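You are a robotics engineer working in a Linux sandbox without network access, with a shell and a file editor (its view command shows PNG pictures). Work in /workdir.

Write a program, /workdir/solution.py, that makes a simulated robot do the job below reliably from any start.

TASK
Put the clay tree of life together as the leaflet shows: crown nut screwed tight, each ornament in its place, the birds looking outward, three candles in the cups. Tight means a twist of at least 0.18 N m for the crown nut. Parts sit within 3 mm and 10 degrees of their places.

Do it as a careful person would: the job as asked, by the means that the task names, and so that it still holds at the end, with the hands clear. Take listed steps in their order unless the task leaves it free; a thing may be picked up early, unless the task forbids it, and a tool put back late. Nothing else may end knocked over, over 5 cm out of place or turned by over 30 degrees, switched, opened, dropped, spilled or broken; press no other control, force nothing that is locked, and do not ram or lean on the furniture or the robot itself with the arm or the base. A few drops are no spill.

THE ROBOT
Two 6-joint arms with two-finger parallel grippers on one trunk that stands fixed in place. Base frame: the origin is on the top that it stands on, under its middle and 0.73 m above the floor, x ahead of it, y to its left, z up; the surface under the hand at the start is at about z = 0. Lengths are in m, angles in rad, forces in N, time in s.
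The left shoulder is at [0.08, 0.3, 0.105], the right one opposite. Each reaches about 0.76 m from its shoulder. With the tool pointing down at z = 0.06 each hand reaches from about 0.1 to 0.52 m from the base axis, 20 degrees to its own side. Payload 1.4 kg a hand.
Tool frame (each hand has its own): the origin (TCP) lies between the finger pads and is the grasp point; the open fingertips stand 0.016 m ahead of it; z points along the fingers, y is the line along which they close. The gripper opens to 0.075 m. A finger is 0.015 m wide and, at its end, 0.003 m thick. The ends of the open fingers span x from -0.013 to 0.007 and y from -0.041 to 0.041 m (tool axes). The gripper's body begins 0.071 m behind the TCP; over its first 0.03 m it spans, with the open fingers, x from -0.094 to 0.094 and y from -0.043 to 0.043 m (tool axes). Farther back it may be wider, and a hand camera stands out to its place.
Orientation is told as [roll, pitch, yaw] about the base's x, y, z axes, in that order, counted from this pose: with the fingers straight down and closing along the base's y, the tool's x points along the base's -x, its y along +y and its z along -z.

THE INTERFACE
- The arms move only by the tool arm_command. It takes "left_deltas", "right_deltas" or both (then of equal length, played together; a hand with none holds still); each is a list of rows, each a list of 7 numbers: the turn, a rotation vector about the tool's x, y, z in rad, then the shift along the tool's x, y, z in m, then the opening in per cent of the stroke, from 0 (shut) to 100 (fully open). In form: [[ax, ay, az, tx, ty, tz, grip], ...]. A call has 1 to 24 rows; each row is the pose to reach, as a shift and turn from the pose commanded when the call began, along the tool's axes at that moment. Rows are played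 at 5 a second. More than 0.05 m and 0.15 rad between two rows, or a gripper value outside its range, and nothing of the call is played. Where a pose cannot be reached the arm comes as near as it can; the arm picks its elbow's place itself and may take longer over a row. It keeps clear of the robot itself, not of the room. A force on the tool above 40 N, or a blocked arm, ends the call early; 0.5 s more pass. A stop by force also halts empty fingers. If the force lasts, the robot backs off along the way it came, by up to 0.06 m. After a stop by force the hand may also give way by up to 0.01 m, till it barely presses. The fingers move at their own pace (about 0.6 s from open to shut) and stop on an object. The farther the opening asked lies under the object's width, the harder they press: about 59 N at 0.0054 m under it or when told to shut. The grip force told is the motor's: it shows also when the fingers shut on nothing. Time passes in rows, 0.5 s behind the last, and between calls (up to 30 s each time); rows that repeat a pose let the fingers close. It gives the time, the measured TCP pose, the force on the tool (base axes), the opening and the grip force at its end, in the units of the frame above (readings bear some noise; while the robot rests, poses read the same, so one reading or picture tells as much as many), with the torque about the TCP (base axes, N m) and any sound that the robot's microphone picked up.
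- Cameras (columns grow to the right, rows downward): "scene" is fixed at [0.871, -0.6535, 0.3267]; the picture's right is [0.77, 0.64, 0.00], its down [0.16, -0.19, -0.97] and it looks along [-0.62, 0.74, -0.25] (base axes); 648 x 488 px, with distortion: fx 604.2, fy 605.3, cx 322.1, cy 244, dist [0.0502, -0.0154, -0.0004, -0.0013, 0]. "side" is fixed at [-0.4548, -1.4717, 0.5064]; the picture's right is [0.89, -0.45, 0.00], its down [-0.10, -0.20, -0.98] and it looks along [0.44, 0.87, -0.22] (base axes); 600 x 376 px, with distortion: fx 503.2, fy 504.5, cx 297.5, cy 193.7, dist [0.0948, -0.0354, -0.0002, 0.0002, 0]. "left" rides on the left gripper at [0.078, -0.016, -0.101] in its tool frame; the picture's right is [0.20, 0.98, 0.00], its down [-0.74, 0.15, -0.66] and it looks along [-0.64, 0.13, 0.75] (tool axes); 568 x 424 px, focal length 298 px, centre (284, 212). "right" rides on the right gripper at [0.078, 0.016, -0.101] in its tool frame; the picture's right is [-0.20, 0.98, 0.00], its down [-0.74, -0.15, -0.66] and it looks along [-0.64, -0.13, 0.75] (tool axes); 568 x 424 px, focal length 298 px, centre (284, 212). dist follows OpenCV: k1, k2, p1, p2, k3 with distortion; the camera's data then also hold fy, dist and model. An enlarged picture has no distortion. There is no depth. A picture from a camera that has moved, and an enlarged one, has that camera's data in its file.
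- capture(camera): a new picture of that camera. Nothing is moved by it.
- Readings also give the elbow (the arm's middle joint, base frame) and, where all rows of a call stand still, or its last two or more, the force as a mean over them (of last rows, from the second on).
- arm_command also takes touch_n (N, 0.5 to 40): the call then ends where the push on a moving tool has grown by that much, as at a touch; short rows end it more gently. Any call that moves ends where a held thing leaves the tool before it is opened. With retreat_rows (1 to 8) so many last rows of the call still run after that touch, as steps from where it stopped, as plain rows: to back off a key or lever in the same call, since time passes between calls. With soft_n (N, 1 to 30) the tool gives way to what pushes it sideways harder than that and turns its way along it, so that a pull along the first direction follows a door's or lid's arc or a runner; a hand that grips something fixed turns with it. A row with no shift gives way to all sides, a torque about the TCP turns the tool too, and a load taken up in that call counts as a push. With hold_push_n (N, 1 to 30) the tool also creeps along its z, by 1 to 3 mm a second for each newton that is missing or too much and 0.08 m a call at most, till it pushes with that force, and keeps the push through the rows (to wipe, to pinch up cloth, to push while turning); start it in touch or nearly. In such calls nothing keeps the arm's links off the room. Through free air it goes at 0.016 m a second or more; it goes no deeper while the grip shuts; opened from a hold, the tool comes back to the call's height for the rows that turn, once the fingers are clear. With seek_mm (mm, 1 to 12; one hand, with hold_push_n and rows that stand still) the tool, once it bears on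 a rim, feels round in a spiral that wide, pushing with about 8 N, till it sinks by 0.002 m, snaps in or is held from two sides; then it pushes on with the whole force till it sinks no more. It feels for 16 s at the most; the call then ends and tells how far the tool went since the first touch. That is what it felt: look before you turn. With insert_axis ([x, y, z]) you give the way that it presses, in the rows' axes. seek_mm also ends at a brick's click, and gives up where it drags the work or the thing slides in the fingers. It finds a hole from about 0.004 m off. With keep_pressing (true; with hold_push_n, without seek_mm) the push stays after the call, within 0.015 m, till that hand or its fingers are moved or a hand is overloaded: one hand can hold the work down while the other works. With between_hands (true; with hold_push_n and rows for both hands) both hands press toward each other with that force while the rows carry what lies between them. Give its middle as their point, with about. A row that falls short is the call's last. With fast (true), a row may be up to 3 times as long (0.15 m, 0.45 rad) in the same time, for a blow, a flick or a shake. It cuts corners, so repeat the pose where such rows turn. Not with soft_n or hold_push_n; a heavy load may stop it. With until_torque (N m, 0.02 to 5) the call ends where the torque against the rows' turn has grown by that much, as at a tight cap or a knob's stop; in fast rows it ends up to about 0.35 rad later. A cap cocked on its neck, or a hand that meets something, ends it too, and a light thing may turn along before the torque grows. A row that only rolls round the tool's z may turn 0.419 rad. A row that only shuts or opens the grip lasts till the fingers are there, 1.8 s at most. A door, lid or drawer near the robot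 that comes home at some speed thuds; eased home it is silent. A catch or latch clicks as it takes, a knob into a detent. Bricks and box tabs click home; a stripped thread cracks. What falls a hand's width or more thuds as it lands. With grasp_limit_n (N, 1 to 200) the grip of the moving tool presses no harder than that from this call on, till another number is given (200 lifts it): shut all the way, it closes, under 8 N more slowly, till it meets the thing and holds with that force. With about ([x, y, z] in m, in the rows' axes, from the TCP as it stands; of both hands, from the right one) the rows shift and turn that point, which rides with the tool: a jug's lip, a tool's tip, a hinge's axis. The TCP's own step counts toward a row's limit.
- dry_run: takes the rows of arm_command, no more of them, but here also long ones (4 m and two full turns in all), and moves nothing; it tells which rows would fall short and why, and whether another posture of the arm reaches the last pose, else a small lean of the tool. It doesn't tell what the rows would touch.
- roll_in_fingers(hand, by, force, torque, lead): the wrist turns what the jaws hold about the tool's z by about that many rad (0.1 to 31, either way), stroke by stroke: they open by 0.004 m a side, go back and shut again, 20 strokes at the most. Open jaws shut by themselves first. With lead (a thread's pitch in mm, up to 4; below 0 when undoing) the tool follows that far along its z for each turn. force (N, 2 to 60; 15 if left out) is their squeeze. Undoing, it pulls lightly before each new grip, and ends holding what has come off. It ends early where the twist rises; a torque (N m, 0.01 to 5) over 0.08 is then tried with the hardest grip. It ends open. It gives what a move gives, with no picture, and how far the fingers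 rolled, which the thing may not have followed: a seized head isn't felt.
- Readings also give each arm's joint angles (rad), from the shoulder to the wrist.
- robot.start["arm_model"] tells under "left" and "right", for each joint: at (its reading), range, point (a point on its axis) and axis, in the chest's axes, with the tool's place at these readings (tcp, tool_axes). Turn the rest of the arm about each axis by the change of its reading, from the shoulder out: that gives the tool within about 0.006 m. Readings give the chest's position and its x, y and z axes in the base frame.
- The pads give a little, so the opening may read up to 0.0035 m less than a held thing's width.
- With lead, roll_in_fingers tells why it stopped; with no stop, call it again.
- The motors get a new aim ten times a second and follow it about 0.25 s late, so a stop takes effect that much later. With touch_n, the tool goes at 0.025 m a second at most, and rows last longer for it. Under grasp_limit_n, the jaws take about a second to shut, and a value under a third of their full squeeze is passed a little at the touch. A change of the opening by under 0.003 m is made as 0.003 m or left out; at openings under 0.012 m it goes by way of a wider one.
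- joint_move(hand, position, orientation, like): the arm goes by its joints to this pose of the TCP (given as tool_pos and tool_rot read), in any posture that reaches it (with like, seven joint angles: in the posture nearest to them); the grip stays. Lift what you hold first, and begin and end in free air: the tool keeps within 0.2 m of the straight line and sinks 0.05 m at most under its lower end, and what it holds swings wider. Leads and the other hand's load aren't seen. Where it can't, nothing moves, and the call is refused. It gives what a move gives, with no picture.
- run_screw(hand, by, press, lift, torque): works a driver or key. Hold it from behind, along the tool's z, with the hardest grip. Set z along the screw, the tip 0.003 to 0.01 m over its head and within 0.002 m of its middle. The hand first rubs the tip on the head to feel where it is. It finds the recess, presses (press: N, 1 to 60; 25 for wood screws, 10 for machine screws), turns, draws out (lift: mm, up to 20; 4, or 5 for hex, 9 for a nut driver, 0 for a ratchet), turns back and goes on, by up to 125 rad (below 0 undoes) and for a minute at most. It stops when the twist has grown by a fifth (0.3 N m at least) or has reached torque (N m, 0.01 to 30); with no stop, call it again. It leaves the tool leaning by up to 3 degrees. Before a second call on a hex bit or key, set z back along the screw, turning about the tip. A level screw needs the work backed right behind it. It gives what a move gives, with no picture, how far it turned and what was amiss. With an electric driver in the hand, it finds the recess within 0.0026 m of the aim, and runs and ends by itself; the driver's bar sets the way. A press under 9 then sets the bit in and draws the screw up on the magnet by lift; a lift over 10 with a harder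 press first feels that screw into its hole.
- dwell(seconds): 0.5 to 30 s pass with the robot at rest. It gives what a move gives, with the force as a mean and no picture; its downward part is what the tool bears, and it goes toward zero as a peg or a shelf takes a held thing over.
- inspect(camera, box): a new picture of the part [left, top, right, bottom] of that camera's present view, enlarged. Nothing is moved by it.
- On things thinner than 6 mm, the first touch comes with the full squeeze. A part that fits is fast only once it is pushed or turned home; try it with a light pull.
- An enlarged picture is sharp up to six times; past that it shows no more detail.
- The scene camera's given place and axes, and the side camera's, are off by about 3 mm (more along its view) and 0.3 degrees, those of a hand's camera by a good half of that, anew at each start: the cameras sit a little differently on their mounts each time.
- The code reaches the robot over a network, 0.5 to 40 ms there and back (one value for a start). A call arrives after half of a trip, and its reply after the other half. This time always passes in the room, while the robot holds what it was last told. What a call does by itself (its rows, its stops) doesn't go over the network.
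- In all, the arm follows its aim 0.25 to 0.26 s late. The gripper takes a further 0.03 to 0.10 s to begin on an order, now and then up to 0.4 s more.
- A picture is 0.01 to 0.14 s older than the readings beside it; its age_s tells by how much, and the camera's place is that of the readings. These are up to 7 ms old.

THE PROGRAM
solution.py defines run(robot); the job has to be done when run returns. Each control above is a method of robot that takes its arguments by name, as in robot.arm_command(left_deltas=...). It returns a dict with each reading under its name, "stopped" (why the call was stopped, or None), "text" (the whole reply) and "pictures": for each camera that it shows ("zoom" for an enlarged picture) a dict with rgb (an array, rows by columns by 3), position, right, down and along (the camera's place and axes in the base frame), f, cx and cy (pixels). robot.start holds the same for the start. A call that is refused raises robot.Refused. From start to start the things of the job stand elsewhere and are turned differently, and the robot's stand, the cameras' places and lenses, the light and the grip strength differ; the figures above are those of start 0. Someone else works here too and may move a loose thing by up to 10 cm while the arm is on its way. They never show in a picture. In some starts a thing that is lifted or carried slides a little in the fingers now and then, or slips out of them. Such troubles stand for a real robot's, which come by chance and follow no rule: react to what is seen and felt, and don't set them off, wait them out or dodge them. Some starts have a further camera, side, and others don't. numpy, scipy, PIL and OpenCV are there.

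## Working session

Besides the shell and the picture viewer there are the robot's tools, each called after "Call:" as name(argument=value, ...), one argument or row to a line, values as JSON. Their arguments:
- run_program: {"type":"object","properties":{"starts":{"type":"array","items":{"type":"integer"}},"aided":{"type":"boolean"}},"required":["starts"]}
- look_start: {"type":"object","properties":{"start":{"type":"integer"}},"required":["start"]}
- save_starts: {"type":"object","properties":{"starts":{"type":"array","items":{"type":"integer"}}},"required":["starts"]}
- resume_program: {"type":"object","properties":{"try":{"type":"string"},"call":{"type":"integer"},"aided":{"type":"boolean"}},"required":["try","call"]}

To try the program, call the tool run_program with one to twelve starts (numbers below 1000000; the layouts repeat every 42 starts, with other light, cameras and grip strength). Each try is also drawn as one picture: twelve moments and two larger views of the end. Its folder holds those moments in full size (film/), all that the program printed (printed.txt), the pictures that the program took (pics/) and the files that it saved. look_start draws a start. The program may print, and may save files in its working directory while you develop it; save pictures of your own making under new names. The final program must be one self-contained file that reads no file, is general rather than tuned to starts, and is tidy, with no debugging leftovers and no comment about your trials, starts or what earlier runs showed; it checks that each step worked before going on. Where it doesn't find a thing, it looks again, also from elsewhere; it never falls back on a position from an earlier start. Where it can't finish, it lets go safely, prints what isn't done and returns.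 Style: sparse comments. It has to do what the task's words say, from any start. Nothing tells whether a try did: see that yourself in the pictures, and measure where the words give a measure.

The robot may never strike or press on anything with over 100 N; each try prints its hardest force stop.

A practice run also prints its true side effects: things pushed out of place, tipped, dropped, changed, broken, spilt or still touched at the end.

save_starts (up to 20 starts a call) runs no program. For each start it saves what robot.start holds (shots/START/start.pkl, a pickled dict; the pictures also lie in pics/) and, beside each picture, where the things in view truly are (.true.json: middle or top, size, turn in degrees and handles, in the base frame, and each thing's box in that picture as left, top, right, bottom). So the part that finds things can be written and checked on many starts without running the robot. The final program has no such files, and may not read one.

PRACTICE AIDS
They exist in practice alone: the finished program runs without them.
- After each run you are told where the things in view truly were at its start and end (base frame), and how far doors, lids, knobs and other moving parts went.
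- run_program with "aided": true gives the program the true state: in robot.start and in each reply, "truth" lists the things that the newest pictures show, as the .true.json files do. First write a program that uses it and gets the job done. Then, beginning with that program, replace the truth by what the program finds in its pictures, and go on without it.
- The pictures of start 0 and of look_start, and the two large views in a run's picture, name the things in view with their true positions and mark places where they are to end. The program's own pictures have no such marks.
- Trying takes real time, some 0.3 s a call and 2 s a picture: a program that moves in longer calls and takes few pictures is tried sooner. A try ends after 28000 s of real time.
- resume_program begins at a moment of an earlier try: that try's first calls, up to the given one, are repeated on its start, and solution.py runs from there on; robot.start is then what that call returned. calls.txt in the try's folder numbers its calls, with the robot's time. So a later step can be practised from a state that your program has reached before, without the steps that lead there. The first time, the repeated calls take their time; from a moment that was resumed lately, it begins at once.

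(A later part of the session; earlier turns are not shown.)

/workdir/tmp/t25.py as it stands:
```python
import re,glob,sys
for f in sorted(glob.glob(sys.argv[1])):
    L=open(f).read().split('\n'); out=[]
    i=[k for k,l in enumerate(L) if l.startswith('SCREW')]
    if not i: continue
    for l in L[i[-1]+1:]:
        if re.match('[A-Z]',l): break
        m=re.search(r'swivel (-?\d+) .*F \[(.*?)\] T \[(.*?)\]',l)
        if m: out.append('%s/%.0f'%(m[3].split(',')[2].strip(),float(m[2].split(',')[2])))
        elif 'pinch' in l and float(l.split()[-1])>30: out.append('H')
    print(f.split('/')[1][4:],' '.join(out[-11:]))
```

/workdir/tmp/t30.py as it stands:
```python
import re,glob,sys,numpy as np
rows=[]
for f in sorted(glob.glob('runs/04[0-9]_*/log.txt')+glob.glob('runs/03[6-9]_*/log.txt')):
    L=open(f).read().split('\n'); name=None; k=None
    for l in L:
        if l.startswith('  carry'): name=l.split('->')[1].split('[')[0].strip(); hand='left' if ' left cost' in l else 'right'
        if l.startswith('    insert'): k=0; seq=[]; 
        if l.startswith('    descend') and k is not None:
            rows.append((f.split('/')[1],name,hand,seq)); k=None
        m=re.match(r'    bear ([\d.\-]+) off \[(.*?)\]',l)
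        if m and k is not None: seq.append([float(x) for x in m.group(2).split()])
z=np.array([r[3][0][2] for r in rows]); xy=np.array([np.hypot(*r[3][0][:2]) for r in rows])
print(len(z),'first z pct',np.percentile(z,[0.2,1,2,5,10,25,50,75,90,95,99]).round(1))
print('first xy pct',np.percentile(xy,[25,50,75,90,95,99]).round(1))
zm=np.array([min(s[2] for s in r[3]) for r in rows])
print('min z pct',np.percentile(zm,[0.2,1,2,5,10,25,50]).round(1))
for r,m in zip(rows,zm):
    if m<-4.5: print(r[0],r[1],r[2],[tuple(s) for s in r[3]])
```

```bash
cd /workdir; for s in 1379 1465; do echo == $s; grep -n "^[A-Z]\|carry\|!!\|stand \|searched" runs/049_start$s/log.txt | cut -c1-210; done
```

```text
== 1379
1:BEGIN foot [call 2 t 0 real 4]
92:   searched: missing [] unsure [] [call 120 t 192 real 321]
96:STAND_FOOT foot [call 120 t 192 real 326]
97:  stand [306.   35.3   0. ] -88 -> [306.   35.3   0. ] -88
98:FILL front left pomegranate [call 120 t 192 real 330]
99:  carry pomegranate [259.3 433.2  22. ] tilt 0 left cost 1.47 w 28.0 in part 40 on table 40 -> front left pomegranate [263.8  70.   21.6] [call 120 t 192 real 331]
101:  !! TROUBLE Trouble the pomegranate is not where it was ['carry', 'take', '__enter__', 'hand_at', 'locate'] [call 123 t 212 real 345]
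102:RECOVER front left pomegranate [call 123 t 212 real 345]
109:   searched: missing [] unsure [] [call 136 t 229 real 364]
110:FILL front left pomegranate [call 136 t 229 real 364]
111:  carry pomegranate [164.7 342.5  22.1] tilt 0 left cost 2.57 w 28.0 in part 10 on table 10 -> front left pomegranate [263.8  70.   21.6] [call 136 t 229 real 365]
144:FILL front right pomegranate [call 166 t 263 real 419]
145:  carry pomegranate [201.3 444.6  22.1] tilt 180 left cost 23.78 w 28.0 in part 150 on table 30 -> free spot [ 213.7 -248.7   44.1] [call 166 t 263 real 515]
161:   searched: missing [] unsure [] [call 196 t 337 real 587]
162:FILL front right pomegranate [call 196 t 337 real 587]
163:  carry pomegranate [ 213.6 -247.7   22.1] tilt 179 right cost 20.57 w 28.0 in part 179 on table 0 -> free spot [ 220.1 -259.6   44.2] [call 196 t 337 real 765]
178:   searched: missing [] unsure [] [call 220 t 402 real 814]
179:FILL front right pomegranate [call 220 t 402 real 814]
180:  carry pomegranate [ 221.6 -259.    22.1] tilt 180 right cost 20.5 w 28.0 in part 180 on table 0 -> free spot [ 209.  -227.6   44.1] [call 220 t 402 real 991]
195:   searched: missing [] unsure [] [call 241 t 454 real 1035]
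196:FILL front right pomegranate [call 241 t 454 real 1035]
197:  carry pomegranate [ 209.1 -226.2   22.1] tilt 180 right cost 20.78 w 28.0 in part 180 on table 1 -> free spot [172.2 -36.   44.1] [call 241 t 454 real 1182]
212:   searched: missing [] unsure [] [call 264 t 511 real 1240]
213:FILL front right pomegranate [call 264 t 511 real 1240]
214:  carry pomegranate [171.2 -35.2  22.1] tilt 180 right cost 20.53 w 28.0 in part 180 on table 0 -> free spot [ 226.4 -225.7   44.1] [call 264 t 511 real 1399]
229:   searched: missing [] unsure [] [call 286 t 566 real 1451]
230:FILL front right pomegranate [call 286 t 566 real 1451]
231:  carry pomegranate [ 227.  -226.3   22.1] tilt 180 right cost 20.49 w 28.0 in part 180 on table 1 -> free spot [ 205.2 -228.8   44.1] [call 286 t 566 real 1563]
246:   searched: missing [] unsure [] [call 307 t 618 real 1610]
247:FILL front right pomegranate [call 307 t 618 real 1610]
248:  carry pomegranate [ 204.9 -229.8   22.1] tilt 180 right cost 20.6 w 28.0 in part 180 on table 0 -> free spot [ 219.7 -240.3   44.1] [call 307 t 618 real 1723]
263:   searched: missing [] unsure [] [call 329 t 673 real 1769]
264:FILL front right pomegranate [call 329 t 673 real 1769]
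265:  carry pomegranate [ 221.  -241.4   22.1] tilt 180 right cost 20.46 w 28.0 in part 180 on table 0 -> free spot [ 233.6 -259.    44.1] [call 329 t 673 real 1897]
280:   searched: missing [] unsure [] [call 350 t 724 real 1935]
281:FILL front right pomegranate [call 350 t 724 real 1935]
282:  carry pomegranate [ 233.7 -259.4   22.1] tilt 179 right cost 20.53 w 28.0 in part 179 on table 0 -> free spot [ 221.6 -242.3   44.1] [call 350 t 724 real 2084]
297:   searched: missing [] unsure [] [call 371 t 776 real 2119]
298:FILL front right pomegranate [call 371 t 776 real 2119]
299:  carry pomegranate [ 222.1 -240.5   22.1] tilt 180 right cost 20.75 w 28.0 in part 180 on table 0 -> free spot [160.9 -52.4  44.1] [call 371 t 776 real 2280]
314:   searched: missing [] unsure [] [call 392 t 828 real 2314]
315:FILL front right pomegranate [call 392 t 828 real 2314]
316:  carry pomegranate [160.9 -49.4  22.1] tilt 180 right cost 20.52 w 28.0 in part 180 on table 0 -> free spot [ 219.5 -250.1   44.1] [call 392 t 828 real 2481]
331:   searched: missing [] unsure [] [call 413 t 882 real 2520]
332:FILL front right pomegranate [call 413 t 882 real 2520]
333:  carry pomegranate [ 218.8 -250.8   22.1] tilt 180 right cost 20.52 w 28.0 in part 180 on table 0 -> free spot [ 220.9 -233.8   44.1] [call 413 t 882 real 2627]
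348:   searched: missing [] unsure [] [call 435 t 936 real 2665]
349:FILL front right pomegranate [call 435 t 936 real 2665]
350:  carry pomegranate [ 222.  -232.6   22.1] tilt 180 right cost 20.98 w 28.0 in part 180 on table 0 -> free spot [ 225.6 -201.8   44.1] [call 435 t 936 real 2765]
365:   searched: missing [] unsure [] [call 456 t 988 real 2805]
366:FILL front right pomegranate [call 456 t 988 real 2805]
367:  carry pomegranate [ 226.3 -200.6   22.1] tilt 180 right cost 20.81 w 28.0 in part 180 on table 0 -> free spot [160.7 -28.4  44.1] [call 456 t 988 real 2920]
382:   searched: missing [] unsure [] [call 477 t 1044 real 2970]
383:FILL front right pomegranate [call 477 t 1044 real 2970]
384:  carry pomegranate [160.1 -24.3  22.1] tilt 180 right cost 20.58 w 28.0 in part 180 on table 0 -> free spot [ 220.7 -238.2   44.1] [call 477 t 1044 real 3086]
399:   searched: missing [] unsure [] [call 499 t 1098 real 3135]
400:FILL front right pomegranate [call 499 t 1098 real 3135]
401:  carry pomegranate [ 221.  -237.4   22.1] tilt 180 right cost 20.58 w 28.0 in part 180 on table 0 -> free spot [ 220.1 -239.    44.1] [call 499 t 1098 real 3233]
416:   searched: missing [] unsure [] [call 521 t 1151 real 3280]
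417:FILL front right pomegranate [call 521 t 1151 real 3280]
418:  carry pomegranate [ 220.8 -238.9   22.1] tilt 180 right cost 20.51 w 28.0 in part 180 on table 0 -> free spot [ 232.  -259.6   44.1] [call 521 t 1151 real 3383]
433:   searched: missing [] unsure [] [call 542 t 1204 real 3431]
434:FILL front right pomegranate [call 542 t 1204 real 3431]
435:  carry pomegranate [ 233.4 -257.6   22.1] tilt 180 right cost 20.97 w 28.0 in part 180 on table 0 -> free spot [ 228.4 -200.4   44.1] [call 542 t 1204 real 3542]
450:   searched: missing [] unsure [] [call 563 t 1256 real 3588]
451:FILL front right pomegranate [call 563 t 1256 real 3588]
452:  carry pomegranate [ 229.8 -201.2   22.1] tilt 180 right cost 20.69 w 28.0 in part 180 on table 0 -> free spot [ 228.4 -212.3   44.1] [call 563 t 1256 real 3709]
467:   searched: missing [] unsure [] [call 584 t 1310 real 3758]
468:FILL front right pomegranate [call 584 t 1310 real 3758]
469:  carry pomegranate [ 229.3 -211.7   22.1] tilt 180 right cost 20.5 w 28.0 in part 180 on table 0 -> free spot [ 221.8 -262.    44.1] [call 584 t 1310 real 3869]
484:   searched: missing [] unsure [] [call 605 t 1364 real 3913]
485:FILL front right pomegranate [call 605 t 1364 real 3913]
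486:  carry pomegranate [ 221.9 -261.5   22.1] tilt 180 right cost 20.5 w 28.0 in part 180 on table 0 -> free spot [ 225.3 -245.1   44.1] [call 605 t 1364 real 4006]
501:   searched: missing [] unsure [] [call 626 t 1416 real 4050]
502:FILL front right pomegranate [call 626 t 1416 real 4050]
503:  carry pomegranate [ 226.4 -244.8   22.1] tilt 180 right cost 20.78 w 28.0 in part 180 on table 0 -> free spot [149.8 -65.8  44.1] [call 626 t 1416 real 4164]
518:   searched: missing [] unsure [] [call 647 t 1468 real 4200]
519:FILL front right pomegranate [call 647 t 1468 real 4200]
520:  carry pomegranate [150.2 -64.6  22.1] tilt 179 right cost 20.55 w 28.0 in part 179 on table 0 -> free spot [ 222.4 -240.5   44.2] [call 647 t 1468 real 4336]
535:   searched: missing [] unsure [] [call 668 t 1524 real 4386]
536:FILL front right pomegranate [call 668 t 1524 real 4386]
537:  carry pomegranate [ 223.8 -239.4   22.1] tilt 180 right cost 20.5 w 28.0 in part 180 on table 1 -> free spot [ 210.3 -234.4   44.1] [call 668 t 1524 real 4499]
552:   searched: missing [] unsure [] [call 689 t 1577 real 4540]
553:FILL front right pomegranate [call 689 t 1577 real 4540]
554:  carry pomegranate [ 209.8 -233.1   22.1] tilt 180 right cost 20.51 w 28.0 in part 180 on table 0 -> free spot [ 220.7 -248.2   44.1] [call 689 t 1577 real 4651]
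569:   searched: missing [] unsure [] [call 711 t 1632 real 4699]
570:FILL front right pomegranate [call 711 t 1632 real 4699]
571:  carry pomegranate [ 220.6 -248.6   22.1] tilt 180 right cost 20.65 w 28.0 in part 180 on table 0 -> free spot [ 202.9 -226.6   44.1] [call 711 t 1632 real 4807]
586:   searched: missing [] unsure [] [call 732 t 1686 real 4851]
587:FILL front right pomegranate [call 732 t 1686 real 4851]
588:  carry pomegranate [ 203.8 -227.9   22.1] tilt 180 right cost 20.39 w 28.0 in part 180 on table 0 -> free spot [ 234.7 -243.1   44.1] [call 732 t 1686 real 4976]
603:   searched: missing [] unsure [] [call 754 t 1740 real 5020]
604:FILL front right pomegranate [call 754 t 1740 real 5020]
605:  carry pomegranate [ 235.5 -242.3   22.1] tilt 180 right cost 20.56 w 28.0 in part 180 on table 0 -> free spot [ 219.2 -256.4   44.1] [call 754 t 1740 real 5136]
620:   searched: missing [] unsure [] [call 775 t 1796 real 5184]
621:FILL front right pomegranate [call 775 t 1796 real 5184]
622:  carry pomegranate [ 219.8 -257.4   22.1] tilt 180 right cost 20.53 w 28.0 in part 180 on table 0 -> free spot [ 204.8 -235.5   44.1] [call 775 t 1796 real 5291]
637:   searched: missing [] unsure [] [call 797 t 1848 real 5335]
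638:FILL front right pomegranate [call 797 t 1848 real 5335]
639:  carry pomegranate [ 205.7 -236.    22.1] tilt 180 right cost 20.84 w 28.0 in part 180 on table 0 -> free spot [163.8 -65.1  44.1] [call 797 t 1848 real 5453]
654:   searched: missing [] unsure [] [call 818 t 1901 real 5496]
655:FILL front right pomegranate [call 818 t 1901 real 5496]
656:  carry pomegranate [162.4 -64.4  22.1] tilt 179 right cost 20.55 w 28.0 in part 179 on table 0 -> free spot [ 211.9 -242.2   44.2] [call 818 t 1901 real 5630]
671:   searched: missing [] unsure [] [call 839 t 1955 real 5665]
672:FILL front right pomegranate [call 839 t 1955 real 5665]
673:  carry pomegranate [ 211.9 -240.8   22.1] tilt 180 right cost 20.49 w 28.0 in part 180 on table 0 -> free spot [ 224.6 -240.7   44.1] [call 839 t 1955 real 5776]
688:   searched: missing [] unsure [] [call 860 t 2008 real 5811]
689:FILL front right pomegranate [call 860 t 2008 real 5811]
690:  carry pomegranate [ 226.  -239.3   22.1] tilt 180 right cost 20.65 w 28.0 in part 180 on table 0 -> free spot [ 228.5 -212.3   44.1] [call 860 t 2008 real 5929]
705:   searched: missing [] unsure [] [call 881 t 2060 real 5964]
706:FILL front right pomegranate [call 881 t 2060 real 5964]
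707:  carry pomegranate [ 230.  -213.    22.1] tilt 180 right cost 20.48 w 28.0 in part 180 on table 0 -> free spot [ 227.7 -229.2   44.1] [call 881 t 2060 real 6081]
722:   searched: missing [] unsure [] [call 902 t 2113 real 6120]
723:FILL front right pomegranate [call 902 t 2113 real 6120]
724:  carry pomegranate [ 228.9 -230.6   22.1] tilt 180 right cost 20.51 w 28.0 in part 180 on table 1 -> free spot [ 227.5 -227.6   44.1] [call 902 t 2113 real 6232]
739:   searched: missing [] unsure [] [call 923 t 2166 real 6272]
740:FILL front right pomegranate [call 923 t 2166 real 6272]
741:  carry pomegranate [ 227.2 -229.1   22.1] tilt 180 right cost 20.37 w 28.0 in part 180 on table 0 -> free spot [ 234.9 -235.6   44.1] [call 923 t 2166 real 6389]
756:   searched: missing [] unsure [] [call 945 t 2220 real 6431]
757:FILL front right pomegranate [call 945 t 2220 real 6431]
758:  carry pomegranate [ 234.6 -233.9   22.1] tilt 180 right cost 20.4 w 28.0 in part 180 on table 0 -> free spot [ 228.8 -240.9   44.1] [call 945 t 2220 real 6544]
773:   searched: missing [] unsure [] [call 966 t 2272 real 6585]
774:FILL front right pomegranate [call 966 t 2272 real 6585]
775:  carry pomegranate [ 229.1 -239.7   22.1] tilt 180 right cost 20.57 w 28.0 in part 180 on table 0 -> free spot [ 229.1 -244.8   44.1] [call 966 t 2272 real 6695]
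790:   searched: missing [] unsure [] [call 987 t 2323 real 6735]
791:FILL front right pomegranate [call 987 t 2323 real 6735]
792:  carry pomegranate [ 229.8 -243.8   22.1] tilt 180 right cost 21.03 w 28.0 in part 180 on table 0 -> free spot [ 188.7 -205.3   44.1] [call 987 t 2323 real 6826]
807:   searched: missing [] unsure [] [call 1008 t 2376 real 6866]
808:FILL front right pomegranate [call 1008 t 2376 real 6866]
809:  carry pomegranate [ 188.7 -203.4   22.1] tilt 180 right cost 20.77 w 28.0 in part 180 on table 0 -> free spot [153.1 -34.3  44.1] [call 1008 t 2376 real 6983]
824:   searched: missing [] unsure [] [call 1031 t 2435 real 7032]
825:FILL front right pomegranate [call 1031 t 2435 real 7032]
826:  carry pomegranate [152.8 -31.5  22.1] tilt 180 left cost 20.74 w 28.0 in part 165 on table 15 -> free spot [162.6 -52.6  44.1] [call 1031 t 2435 real 7164]
841:   searched: missing [] unsure [] [call 1054 t 2495 real 7211]
842:FILL front right pomegranate [call 1054 t 2495 real 7211]
843:  carry pomegranate [160.  -52.6  22.1] tilt 180 right cost 20.63 w 28.0 in part 180 on table 0 -> free spot [ 216.1 -224.4   44.1] [call 1054 t 2495 real 7344]
858:   searched: missing [] unsure [] [call 1078 t 2560 real 7399]
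859:FILL front right pomegranate [call 1078 t 2560 real 7399]
860:  carry pomegranate [ 227.  -223.5   21.4] tilt 146 left cost 8.6 w 30.0 in part 107 on table 45 -> free spot [175.9 451.9  15.6] [call 1078 t 2560 real 7482]
875:   searched: missing [] unsure [] [call 1103 t 2626 real 7541]
876:FILL front right pomegranate [call 1103 t 2626 real 7541]
877:  carry pomegranate [201.3 447.8  15.1] tilt 97 left cost 6.36 w 28.0 in part 90 on table 7 -> free spot [203.1 432.4   4.9] [call 1103 t 2626 real 7546]
892:   searched: missing [] unsure [] [call 1125 t 2659 real 7580]
893:FILL front right pomegranate [call 1125 t 2659 real 7580]
894:  carry pomegranate [207.3 451.   13.1] tilt 68 left cost 2.13 w 28.0 in part 60 on table 8 -> front right pomegranate [266.1  -2.   21.6] [call 1125 t 2659 real 7581]
923:FILL back left cactus [call 1153 t 2698 real 7638]
924:  carry cactus [130.9 201.   27.1] tilt 0 left cost 1.08 w 24.5 in part 0 on table 0 -> back left cactus [345.8  72.6  21.6] [call 1153 t 2698 real 7639]
968:FILL back right cactus [call 1193 t 2742 real 7708]
969:  carry cactus [393.3 355.3  27.1] tilt 0 left cost 1.33 w 24.5 in part 10 on table 10 -> back right cactus [348.1   0.6  21.6] [call 1193 t 2742 real 7708]
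998:FILL long bough [call 1222 t 2777 real 7759]
999:  carry long bough [466.3 273.4  31.4] tilt 0 left cost 2.57 w 7.0 in part 20 on table 20 -> long bough [306.   35.3  50.5] [call 1222 t 2777 real 7760]
1029:FILL pink flower [call 1255 t 2822 real 7827]
1030:  carry pink flower [375.2 222.2  17.7] tilt 0 left cost 1.62 w 29.500000000000004 in part 20 on table 20 -> pink flower [302.9 125.2  69. ] [call 1255 t 2822 real 7827]
1059:FILL orange flower [call 1282 t 2856 real 7875]
1060:  carry orange flower [464.7   0.7  17.7] tilt 0 right cost 0.97 w 29.500000000000004 in part 20 on table 20 -> orange flower [309.1 -54.7  69. ] [call 1282 t 2856 real 7876]
< truncated lines 158-233 >
... 6.74 w 34.0 in part 91 on table 30 -> free spot [238.3 -90.7  13.3] [call 317 t 593 real 1236]
254:  !! TROUBLE Trouble the fingers did not close as they should ['move_aside', 'carry', 'take', 'pinch', 'pinch'] [call 326 t 636 real 1272]
256:RECOVER front right pomegranate [call 328 t 639 real 1274]
261:FILL front right pomegranate [call 337 t 652 real 1288]
262:  carry cactus [224.8 -84.8  12.7] tilt 91 right cost 7.49 w 40.0 in part 84 on table 7 -> free spot [ 241.5 -217.5   13.3] [call 337 t 652 real 1385]
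277:   searched: missing [] unsure [] [call 361 t 714 real 1446]
278:FILL front right pomegranate [call 361 t 714 real 1446]
279:  carry cactus [ 228.5 -192.7   12.7] tilt 91 right cost 6.96 w 24.5 in part 60 on table 31 -> free spot [ 141.6 -103.4   13.3] [call 361 t 714 real 1522]
294:   searched: missing [] unsure [] [call 384 t 775 real 1580]
295:FILL front right pomegranate [call 384 t 775 real 1580]
296:  carry pink flower [408.5 178.9  17.7] tilt 0 left cost 6.37 w 29.500000000000004 in part 40 on table 40 -> free spot [205.6  99.7   1.7] [call 384 t 775 real 1645]
312:   searched: missing [] unsure [] [call 408 t 837 real 1698]
313:FILL front right pomegranate [call 408 t 837 real 1698]
314:  carry crown nut [ 489.1 -101.4   37.4] tilt 0 right cost 9.98 w 30.0 in part 20 on table 20 -> free spot [198.1 -54.3   0. ] [call 408 t 837 real 1773]
316:  !! TROUBLE Trouble the crown nut is not where it was ['carry', 'take', '__enter__', 'hand_at', 'locate'] [call 412 t 877 real 1799]
317:RECOVER front right pomegranate [call 412 t 877 real 1799]
358:   searched: missing [] unsure [] [call 481 t 953 real 1882]
359:FILL front right pomegranate [call 481 t 953 real 1882]
360:  carry cactus [ 163.  -118.1   12.8] tilt 91 right cost 7.24 w 24.5 in part 90 on table 3 -> free spot [ 239.7 -211.4   13.3] [call 481 t 953 real 1985]
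372:   !! STOP 496 stopped in row 5 (right hand): the force on the tool changed by as much as was asked; the commanded pose now lies on the row's line, as far along as the tool got
376:   searched: missing [] unsure [] [call 506 t 1017 real 2036]
377:FILL front right pomegranate [call 506 t 1017 real 2036]
378:  carry cactus [ 250.1 -236.    12.8] tilt 91 right cost 7.11 w 24.5 in part 90 on table 2 -> free spot [ 125.2 -119.4   13.3] [call 506 t 1017 real 2159]
390:   !! STOP 519 stopped in row 4 (right hand): the force on the tool changed by as much as was asked; the commanded pose now lies on the row's line, as far along as the tool got
394:   searched: missing [] unsure [] [call 529 t 1076 real 2200]
395:FILL front right pomegranate [call 529 t 1076 real 2200]
396:  carry candle [ 152.5 -222.8    9. ] tilt 90 right cost 6.29 w 18.000000000000004 in part 60 on table 30 -> free spot [187.3 -63.2   0. ] [call 529 t 1076 real 2328]
409:FILL front right pomegranate [call 548 t 1131 real 2365]
410:  carry candle [186.8 -61.7  34. ] tilt 0 left cost 3.47 w 18.000000000000004 in part 20 on table 20 -> free spot [ 254.3 -125.2    0. ] [call 548 t 1131 real 2474]
423:FILL front right pomegranate [call 567 t 1188 real 2513]
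424:  carry candle [ 252.8 -125.2   34. ] tilt 0 left cost 3.55 w 18.000000000000004 in part 30 on table 30 -> free spot [ 259.5 -109.4    0. ] [call 567 t 1188 real 2600]
437:FILL front right pomegranate [call 586 t 1236 real 2634]
438:  carry candle [ 257.1 -108.4   34. ] tilt 0 right cost 3.33 w 18.000000000000004 in part 10 on table 10 -> free spot [ 229.8 -426.5    0. ] [call 586 t 1236 real 2716]
450:   !! STOP 601 stopped in row 5 (right hand): the force on the tool changed by as much as was asked; the commanded pose now lies on the row's line, as far along as the tool got
452:FILL front right pomegranate [call 604 t 1292 real 2757]
453:  carry bead [ 391.3 -323.    18. ] tilt 0 right cost 6.4 w 34.0 in part 10 on table 10 -> free spot [ 213.7 -229.1    0. ] [call 604 t 1292 real 2823]
466:FILL front right pomegranate [call 622 t 1343 real 2858]
467:  carry candle [ 198.1 -323.9   34. ] tilt 0 right cost 3.36 w 18.000000000000004 in part 10 on table 10 -> free spot [ 267.7 -337.3    0. ] [call 622 t 1343 real 2905]
479:   !! STOP 635 stopped in row 5 (right hand): the force on the tool changed by as much as was asked; the commanded pose now lies on the row's line, as far along as the tool got
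481:FILL front right pomegranate [call 638 t 1390 real 2943]
482:  carry bead [ 211.4 -229.6   18. ] tilt 0 right cost 5.88 w 34.0 in part 20 on table 20 -> free spot [ 245.4 -147.3    0. ] [call 638 t 1390 real 3008]
490:    !! SLID 8.5
496:FILL front right pomegranate [call 656 t 1441 real 3057]
497:  carry bead [ 239.7 -155.6   18. ] tilt 0 right cost 5.77 w 34.0 in part 20 on table 20 -> free spot [ 245.5 -159.3    0. ] [call 656 t 1441 real 3124]
511:   !! STOP 669 stopped in row 5 (right hand): the force on the tool changed by as much as was asked; the commanded pose now lies on the row's line, as far along as the tool got
513:FILL front right pomegranate [call 672 t 1487 real 3164]
514:  carry bead [ 242.9 -160.3   18. ] tilt 0 right cost 6.46 w 34.0 in part 0 on table 0 -> free spot [ 194.  -264.1    0. ] [call 672 t 1487 real 3227]
526:   !! STOP 689 stopped in row 5 (right hand): the force on the tool changed by as much as was asked; the commanded pose now lies on the row's line, as far along as the tool got
528:FILL front right pomegranate [call 692 t 1540 real 3277]
529:  carry bead [ 192.6 -264.7   18. ] tilt 0 right cost 5.61 w 34.0 in part 0 on table 0 -> free spot [ 224.8 -237.1    0. ] [call 692 t 1540 real 3347]
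541:   !! STOP 708 stopped in row 5 (right hand): the force on the tool changed by as much as was asked; the commanded pose now lies on the row's line, as far along as the tool got
543:FILL front right pomegranate [call 711 t 1596 real 3397]
544:  carry bead [ 222.4 -237.    18. ] tilt 0 left cost 6.08 w 34.0 in part 30 on table 30 -> free spot [ 209.2 -234.5    0. ] [call 711 t 1596 real 3458]
557:FILL front right pomegranate [call 735 t 1656 real 3512]
558:  carry bead [ 207.7 -232.6   18. ] tilt 0 right cost 5.87 w 34.0 in part 10 on table 10 -> free spot [ 239.3 -243.7    0. ] [call 735 t 1656 real 3579]
570:   !! STOP 752 stopped in row 5 (right hand): the force on the tool changed by as much as was asked; the commanded pose now lies on the row's line, as far along as the tool got
572:FILL front right pomegranate [call 755 t 1709 real 3624]
573:  carry bead [ 237.4 -243.3   18. ] tilt 0 right cost 5.73 w 34.0 in part 0 on table 0 -> free spot [211.1 -73.4   0. ] [call 755 t 1709 real 3695]
587:FILL front right pomegranate [call 774 t 1762 real 3747]
588:  carry bead [209.5 -76.9  18. ] tilt 0 left cost 5.78 w 34.0 in part 20 on table 20 -> free spot [241.6 -97.8   0. ] [call 774 t 1762 real 3817]
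601:FILL front right pomegranate [call 793 t 1816 real 3865]
602:  carry bead [241.1 -97.4  18. ] tilt 0 right cost 6.1 w 34.0 in part 20 on table 20 -> free spot [ 457.2 -267.3    0. ] [call 793 t 1816 real 3927]
616:FILL front right pomegranate [call 811 t 1871 real 3976]
617:  carry bead [ 450.8 -266.3   18. ] tilt 0 right cost 6.99 w 34.0 in part 0 on table 0 -> free spot [ 218.  -243.2    0. ] [call 811 t 1871 real 4041]
629:   !! STOP 824 stopped in row 5 (right hand): the force on the tool changed by as much as was asked; the commanded pose now lies on the row's line, as far along as the tool got
631:FILL front right pomegranate [call 827 t 1918 real 4082]
632:  carry bead [ 215.4 -244.    18. ] tilt 0 right cost 6.38 w 34.0 in part 0 on table 0 -> free spot [ 218.9 -236.5    0. ] [call 827 t 1918 real 4158]
644:   !! STOP 842 stopped in row 4 (right hand): the force on the tool changed by as much as was asked; the commanded pose now lies on the row's line, as far along as the tool got
646:FILL front right pomegranate [call 845 t 1968 real 4198]
647:  carry bead [ 218.4 -238.1   18. ] tilt 0 right cost 6.45 w 34.0 in part 10 on table 10 -> free spot [ 238.  -139.3    0. ] [call 845 t 1968 real 4267]
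662:FILL front right pomegranate [call 863 t 2021 real 4305]
663:  carry bead [ 237.6 -140.2   18. ] tilt 0 right cost 5.9 w 34.0 in part 20 on table 20 -> free spot [ 239.7 -121.8    0. ] [call 863 t 2021 real 4332]
671:    !! SLID 7.3
677:FILL front right pomegranate [call 880 t 2065 real 4367]
678:  carry cactus [ 148.6 -132.    12.8] tilt 91 right cost 6.93 w 24.5 in part 90 on table 2 -> free spot [ 225.9 -251.8   13.3] [call 880 t 2065 real 4414]
690:   !! STOP 895 stopped in row 5 (right hand): the force on the tool changed by as much as was asked; the commanded pose now lies on the row's line, as far along as the tool got
694:   searched: missing [] unsure [] [call 905 t 2132 real 4477]
695:FILL front right pomegranate [call 905 t 2132 real 4477]
696:  carry bead [ 235.7 -124.1   18. ] tilt 0 left cost 5.14 w 34.0 in part 20 on table 20 -> free spot [231.4 -93.6   0. ] [call 905 t 2132 real 4503]
709:FILL front right pomegranate [call 926 t 2183 real 4547]
710:  carry bead [232.  -92.3  18. ] tilt 0 right cost 5.82 w 34.0 in part 20 on table 20 -> free spot [180.7 -90.2   0. ] [call 926 t 2183 real 4616]
724:FILL front right pomegranate [call 944 t 2236 real 4663]
725:  carry cactus [ 205.2 -232.7   12.8] tilt 91 right cost 7.35 w 24.5 in part 90 on table 3 -> free spot [ 396.4 -274.3   13.3] [call 944 t 2236 real 4738]
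740:   searched: missing [] unsure [] [call 967 t 2295 real 4793]
741:FILL front right pomegranate [call 967 t 2295 real 4793]
742:  carry long bough [483.5  33.5  31.3] tilt 0 left cost 12.79 w 7.0 in part 30 on table 30 -> free spot [ 204.2 -217.8    0. ] [call 967 t 2295 real 4814]
744:  !! TROUBLE Trouble the long bough is not where it was ['carry', 'take', '__enter__', 'hand_at', 'locate'] [call 970 t 2323 real 4835]
745:RECOVER front right pomegranate [call 970 t 2323 real 4835]
755:   searched: missing [] unsure [] [call 985 t 2344 real 4859]
756:FILL front right pomegranate [call 985 t 2344 real 4859]
757:  carry cactus [ 370.6 -281.1   12.8] tilt 91 right cost 8.2 w 26.000000000000004 in part 76 on table 15 -> free spot [ 413.  -282.2   13.3] [call 985 t 2344 real 4945]
772:   searched: missing [] unsure [] [call 1008 t 2405 real 4999]
773:FILL front right pomegranate [call 1008 t 2405 real 4999]
774:  carry long bough [478.4  28.9  31.3] tilt 0 left cost 8.72 w 7.0 in part 40 on table 40 -> free spot [ 191.3 -271.7    0. ] [call 1008 t 2405 real 5078]
787:FILL front right pomegranate [call 1027 t 2461 real 5127]
788:  carry pomegranate [425.   41.6  21.4] tilt 146 right cost 10.57 w 30.0 in part 101 on table 45 -> free spot [ 466.8 -271.7    4.9] [call 1027 t 2461 real 5196]
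797:  !! TROUBLE NoWay the pomegranate is not held so that it can be put down there ['fill', 'carry', 'set_down', 'bring'] [call 1041 t 2512 real 5238]
798:RECOVER front right pomegranate [call 1041 t 2512 real 5238]
810:   searched: missing [] unsure [] [call 1061 t 2544 real 5283]
811:FILL front right pomegranate [call 1061 t 2544 real 5283]
812:  carry pomegranate [430.6  74.2  13.1] tilt 68 left cost 7.06 w 28.0 in part 40 on table 28 -> free spot [448.6   2.1   4.9] [call 1061 t 2544 real 5296]
827:   searched: missing [] unsure [] [call 1086 t 2587 real 5337]
828:FILL front right pomegranate [call 1086 t 2587 real 5337]
829:  carry pomegranate [422.3  21.5  16.8] tilt 115 left cost 9.22 w 28.0 in part 120 on table 6 -> free spot [463.9 123.7  15.6] [call 1086 t 2587 real 5388]
844:   searched: missing [] unsure [] [call 1111 t 2648 real 5443]
845:FILL front right pomegranate [call 1111 t 2648 real 5443]
846:  carry pomegranate [454.2  81.1  13.1] tilt 68 left cost 5.54 w 28.0 in part 40 on table 28 -> front right pomegranate [ 322.2 -168.1   21.6] [call 1111 t 2648 real 5447]
897:FILL back left cactus [call 1152 t 2698 real 5510]
898:  carry cactus [329.5 232.8  27.1] tilt 0 left cost 1.49 w 24.5 in part 50 on table 50 -> back left cactus [ 419.8 -119.5   21.6] [call 1152 t 2698 real 5511]
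935:FILL back right cactus [call 1186 t 2736 real 5570]
936:  carry cactus [ 385.7 -273.5   12.8] tilt 91 right cost 2.75 w 24.5 in part 50 on table 41 -> back right cactus [ 401.4 -189.1   21.6] [call 1186 t 2736 real 5571]
966:FILL long bough [call 1216 t 2776 real 5610]
967:  carry long bough [ 190.5 -272.7   31.3] tilt 0 right cost 4.05 w 7.0 in part 20 on table 20 -> long bough [ 371.  -143.8   50.5] [call 1216 t 2776 real 5610]
1004:FILL pink flower [call 1254 t 2817 real 5654]
1005:  carry pink flower [199.6  87.4  10.8] tilt 59 left cost 2.11 w 29.500000000000004 in part 30 on table 29 -> pink flower [393.3 -56.6  69. ] [call 1254 t 2817 real 5654]
1038:FILL orange flower [call 1287 t 2856 real 5693]
1039:  carry orange flower [112.9  95.8  17.7] tilt 0 right cost 0.86 w 29.500000000000004 in part 20 on table 20 -> orange flower [ 349.1 -231.    69. ] [call 1287 t 2856 real 5693]
1068:FILL bead [call 1315 t 2893 real 5734]
1069:  carry bead [179.9 -92.4  18. ] tilt 0 right cost 2.08 w 34.0 in part 20 on table 20 -> bead [ 369.9 -143.5   76.3] [call 1315 t 2893 real 5735]
1101:FILL short bough [call 1343 t 2927 real 5771]
1102:  carry short bough [ 436.  -432.7   20.8] tilt 0 right cost 2.0 w 33.2 in part 20 on table 20 -> short bough [ 369.9 -143.5  112.2] [call 1343 t 2927 real 5771]
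1136:FILL crown nut [call 1377 t 2967 real 5820]
1137:  carry crown nut [ 239.3 -624.4   17. ] tilt 0 right cost 1.53 w 30.0 in part 20 on table 20 -> crown nut [ 369.9 -143.5  144. ] [call 1377 t 2967 real 5820]
1168:SCREW crown nut [call 1406 t 3004 real 5862]
1422:FILL teal bird [call 1597 t 3319 real 6514]
1423:  carry teal bird [173.1   4.6   7.2] tilt 90 left cost 3.05 w 8.6 in part 90 on table 0 -> teal bird [400.6 -97.2 138.7] [call 1597 t 3319 real 6514]
1452:STRAIGHTEN teal bird [call 1628 t 3355 real 6567]
1462:FILL yellow bird [call 1644 t 3379 real 6596]
1463:  carry yellow bird [183.8 176.6   7.2] tilt 90 left cost 4.18 w 8.6 in part 90 on table 0 -> yellow bird [ 339.2 -178.6  138.7] [call 1644 t 3379 real 6596]
1537:  !! TROUBLE Trouble the yellow bird does not go in ['fill', 'carry', 'insert'] [call 1708 t 3438 real 6698]
1588:FILL top candle [call 1755 t 3493 real 6793]
1589:  carry candle [ 265.7 -336.3   34. ] tilt 0 right cost 1.08 w 18.000000000000004 in part 30 on table 30 -> top candle [ 370.7 -134.3  156.3] [call 1755 t 3493 real 6794]
1618:FILL left candle [call 1783 t 3526 real 6838]
1619:  carry candle [ 226.7 -426.4   34. ] tilt 0 right cost 1.5 w 18.000000000000004 in part 30 on table 30 -> left candle [449.8 -32.6  88.5] [call 1783 t 3526 real 6839]
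1648:FILL right candle [call 1815 t 3565 real 6893]
1649:  carry candle [ 129.8 -468.9   34. ] tilt 0 right cost 1.07 w 18.000000000000004 in part 20 on table 20 -> right candle [ 289.4 -247.2   88.5] [call 1815 t 3565 real 6893]
1678:REVIEW foot [call 1841 t 3597 real 6934]
```

```bash
cd /workdir && python tmp/t25.py 'runs/049_*/log.txt' | cut -c1-200; sed -i "s#runs/04\[0-9\]_\*/log.txt')+glob.glob('runs/03\[6-9\]_\*/log.txt')#runs/049_*/log.txt')#" tmp/t30.py; python tmp/t30.py
```

```text
start1336 0.04/-0 0.07/0 0.08/1 0.1/-1 0.16/-0 0.07/5 0.2/3 H 0.36/7 0.54/5 0.52/4
start1379 0.07/4 0.03/4 0.08/6 0.07/5 0.1/5 0.1/2 H 0.17/5 0.3/6 0.5/3 0.46/3
start1422 0.08/2 0.1/-0 0.1/1 0.06/1 H 0.08/4 H 0.34/7 0.45/8 0.5/4 0.47/3
start1465 0.07/-0 0.04/-0 0.06/-0 0.09/-0 0.14/1 0.2/3 H 0.3/6 0.47/7 0.47/6 0.5/4
start1509 0.04/-0 0.02/0 0.07/0 0.08/0 0.12/4 H 0.24/7 0.42/8 0.49/6 0.52/4 0.47/4
start1553 0.05/4 0.07/6 0.09/3 0.1/3 0.18/3 0.2/2 0.16/4 H 0.4/6 0.39/4 0.45/0
start1582 0.05/4 0.06/2 0.06/2 0.09/2 0.13/2 0.19/2 0.08/1 H 0.24/3 0.37/2 0.46/0
start1601 0.04/0 0.1/-0 0.09/1 0.13/-0 0.25/5 0.08/1 H 0.34/6 0.47/6 0.49/4 0.53/3
start1638 0.04/4 0.07/3 0.09/4 0.06/2 0.07/3 0.11/4 H 0.19/6 0.35/5 0.45/3 0.45/3
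137 first z pct [-3.2 -3.1 -2.7 -2.3 -1.8 -1.  -0.4  0.3  0.8  1.3  2.4]
first xy pct [0.8 1.2 1.7 2.2 2.5 3.1]
min z pct [-3.2 -3.1 -3.  -2.3 -1.9 -1.1 -0.7]
```

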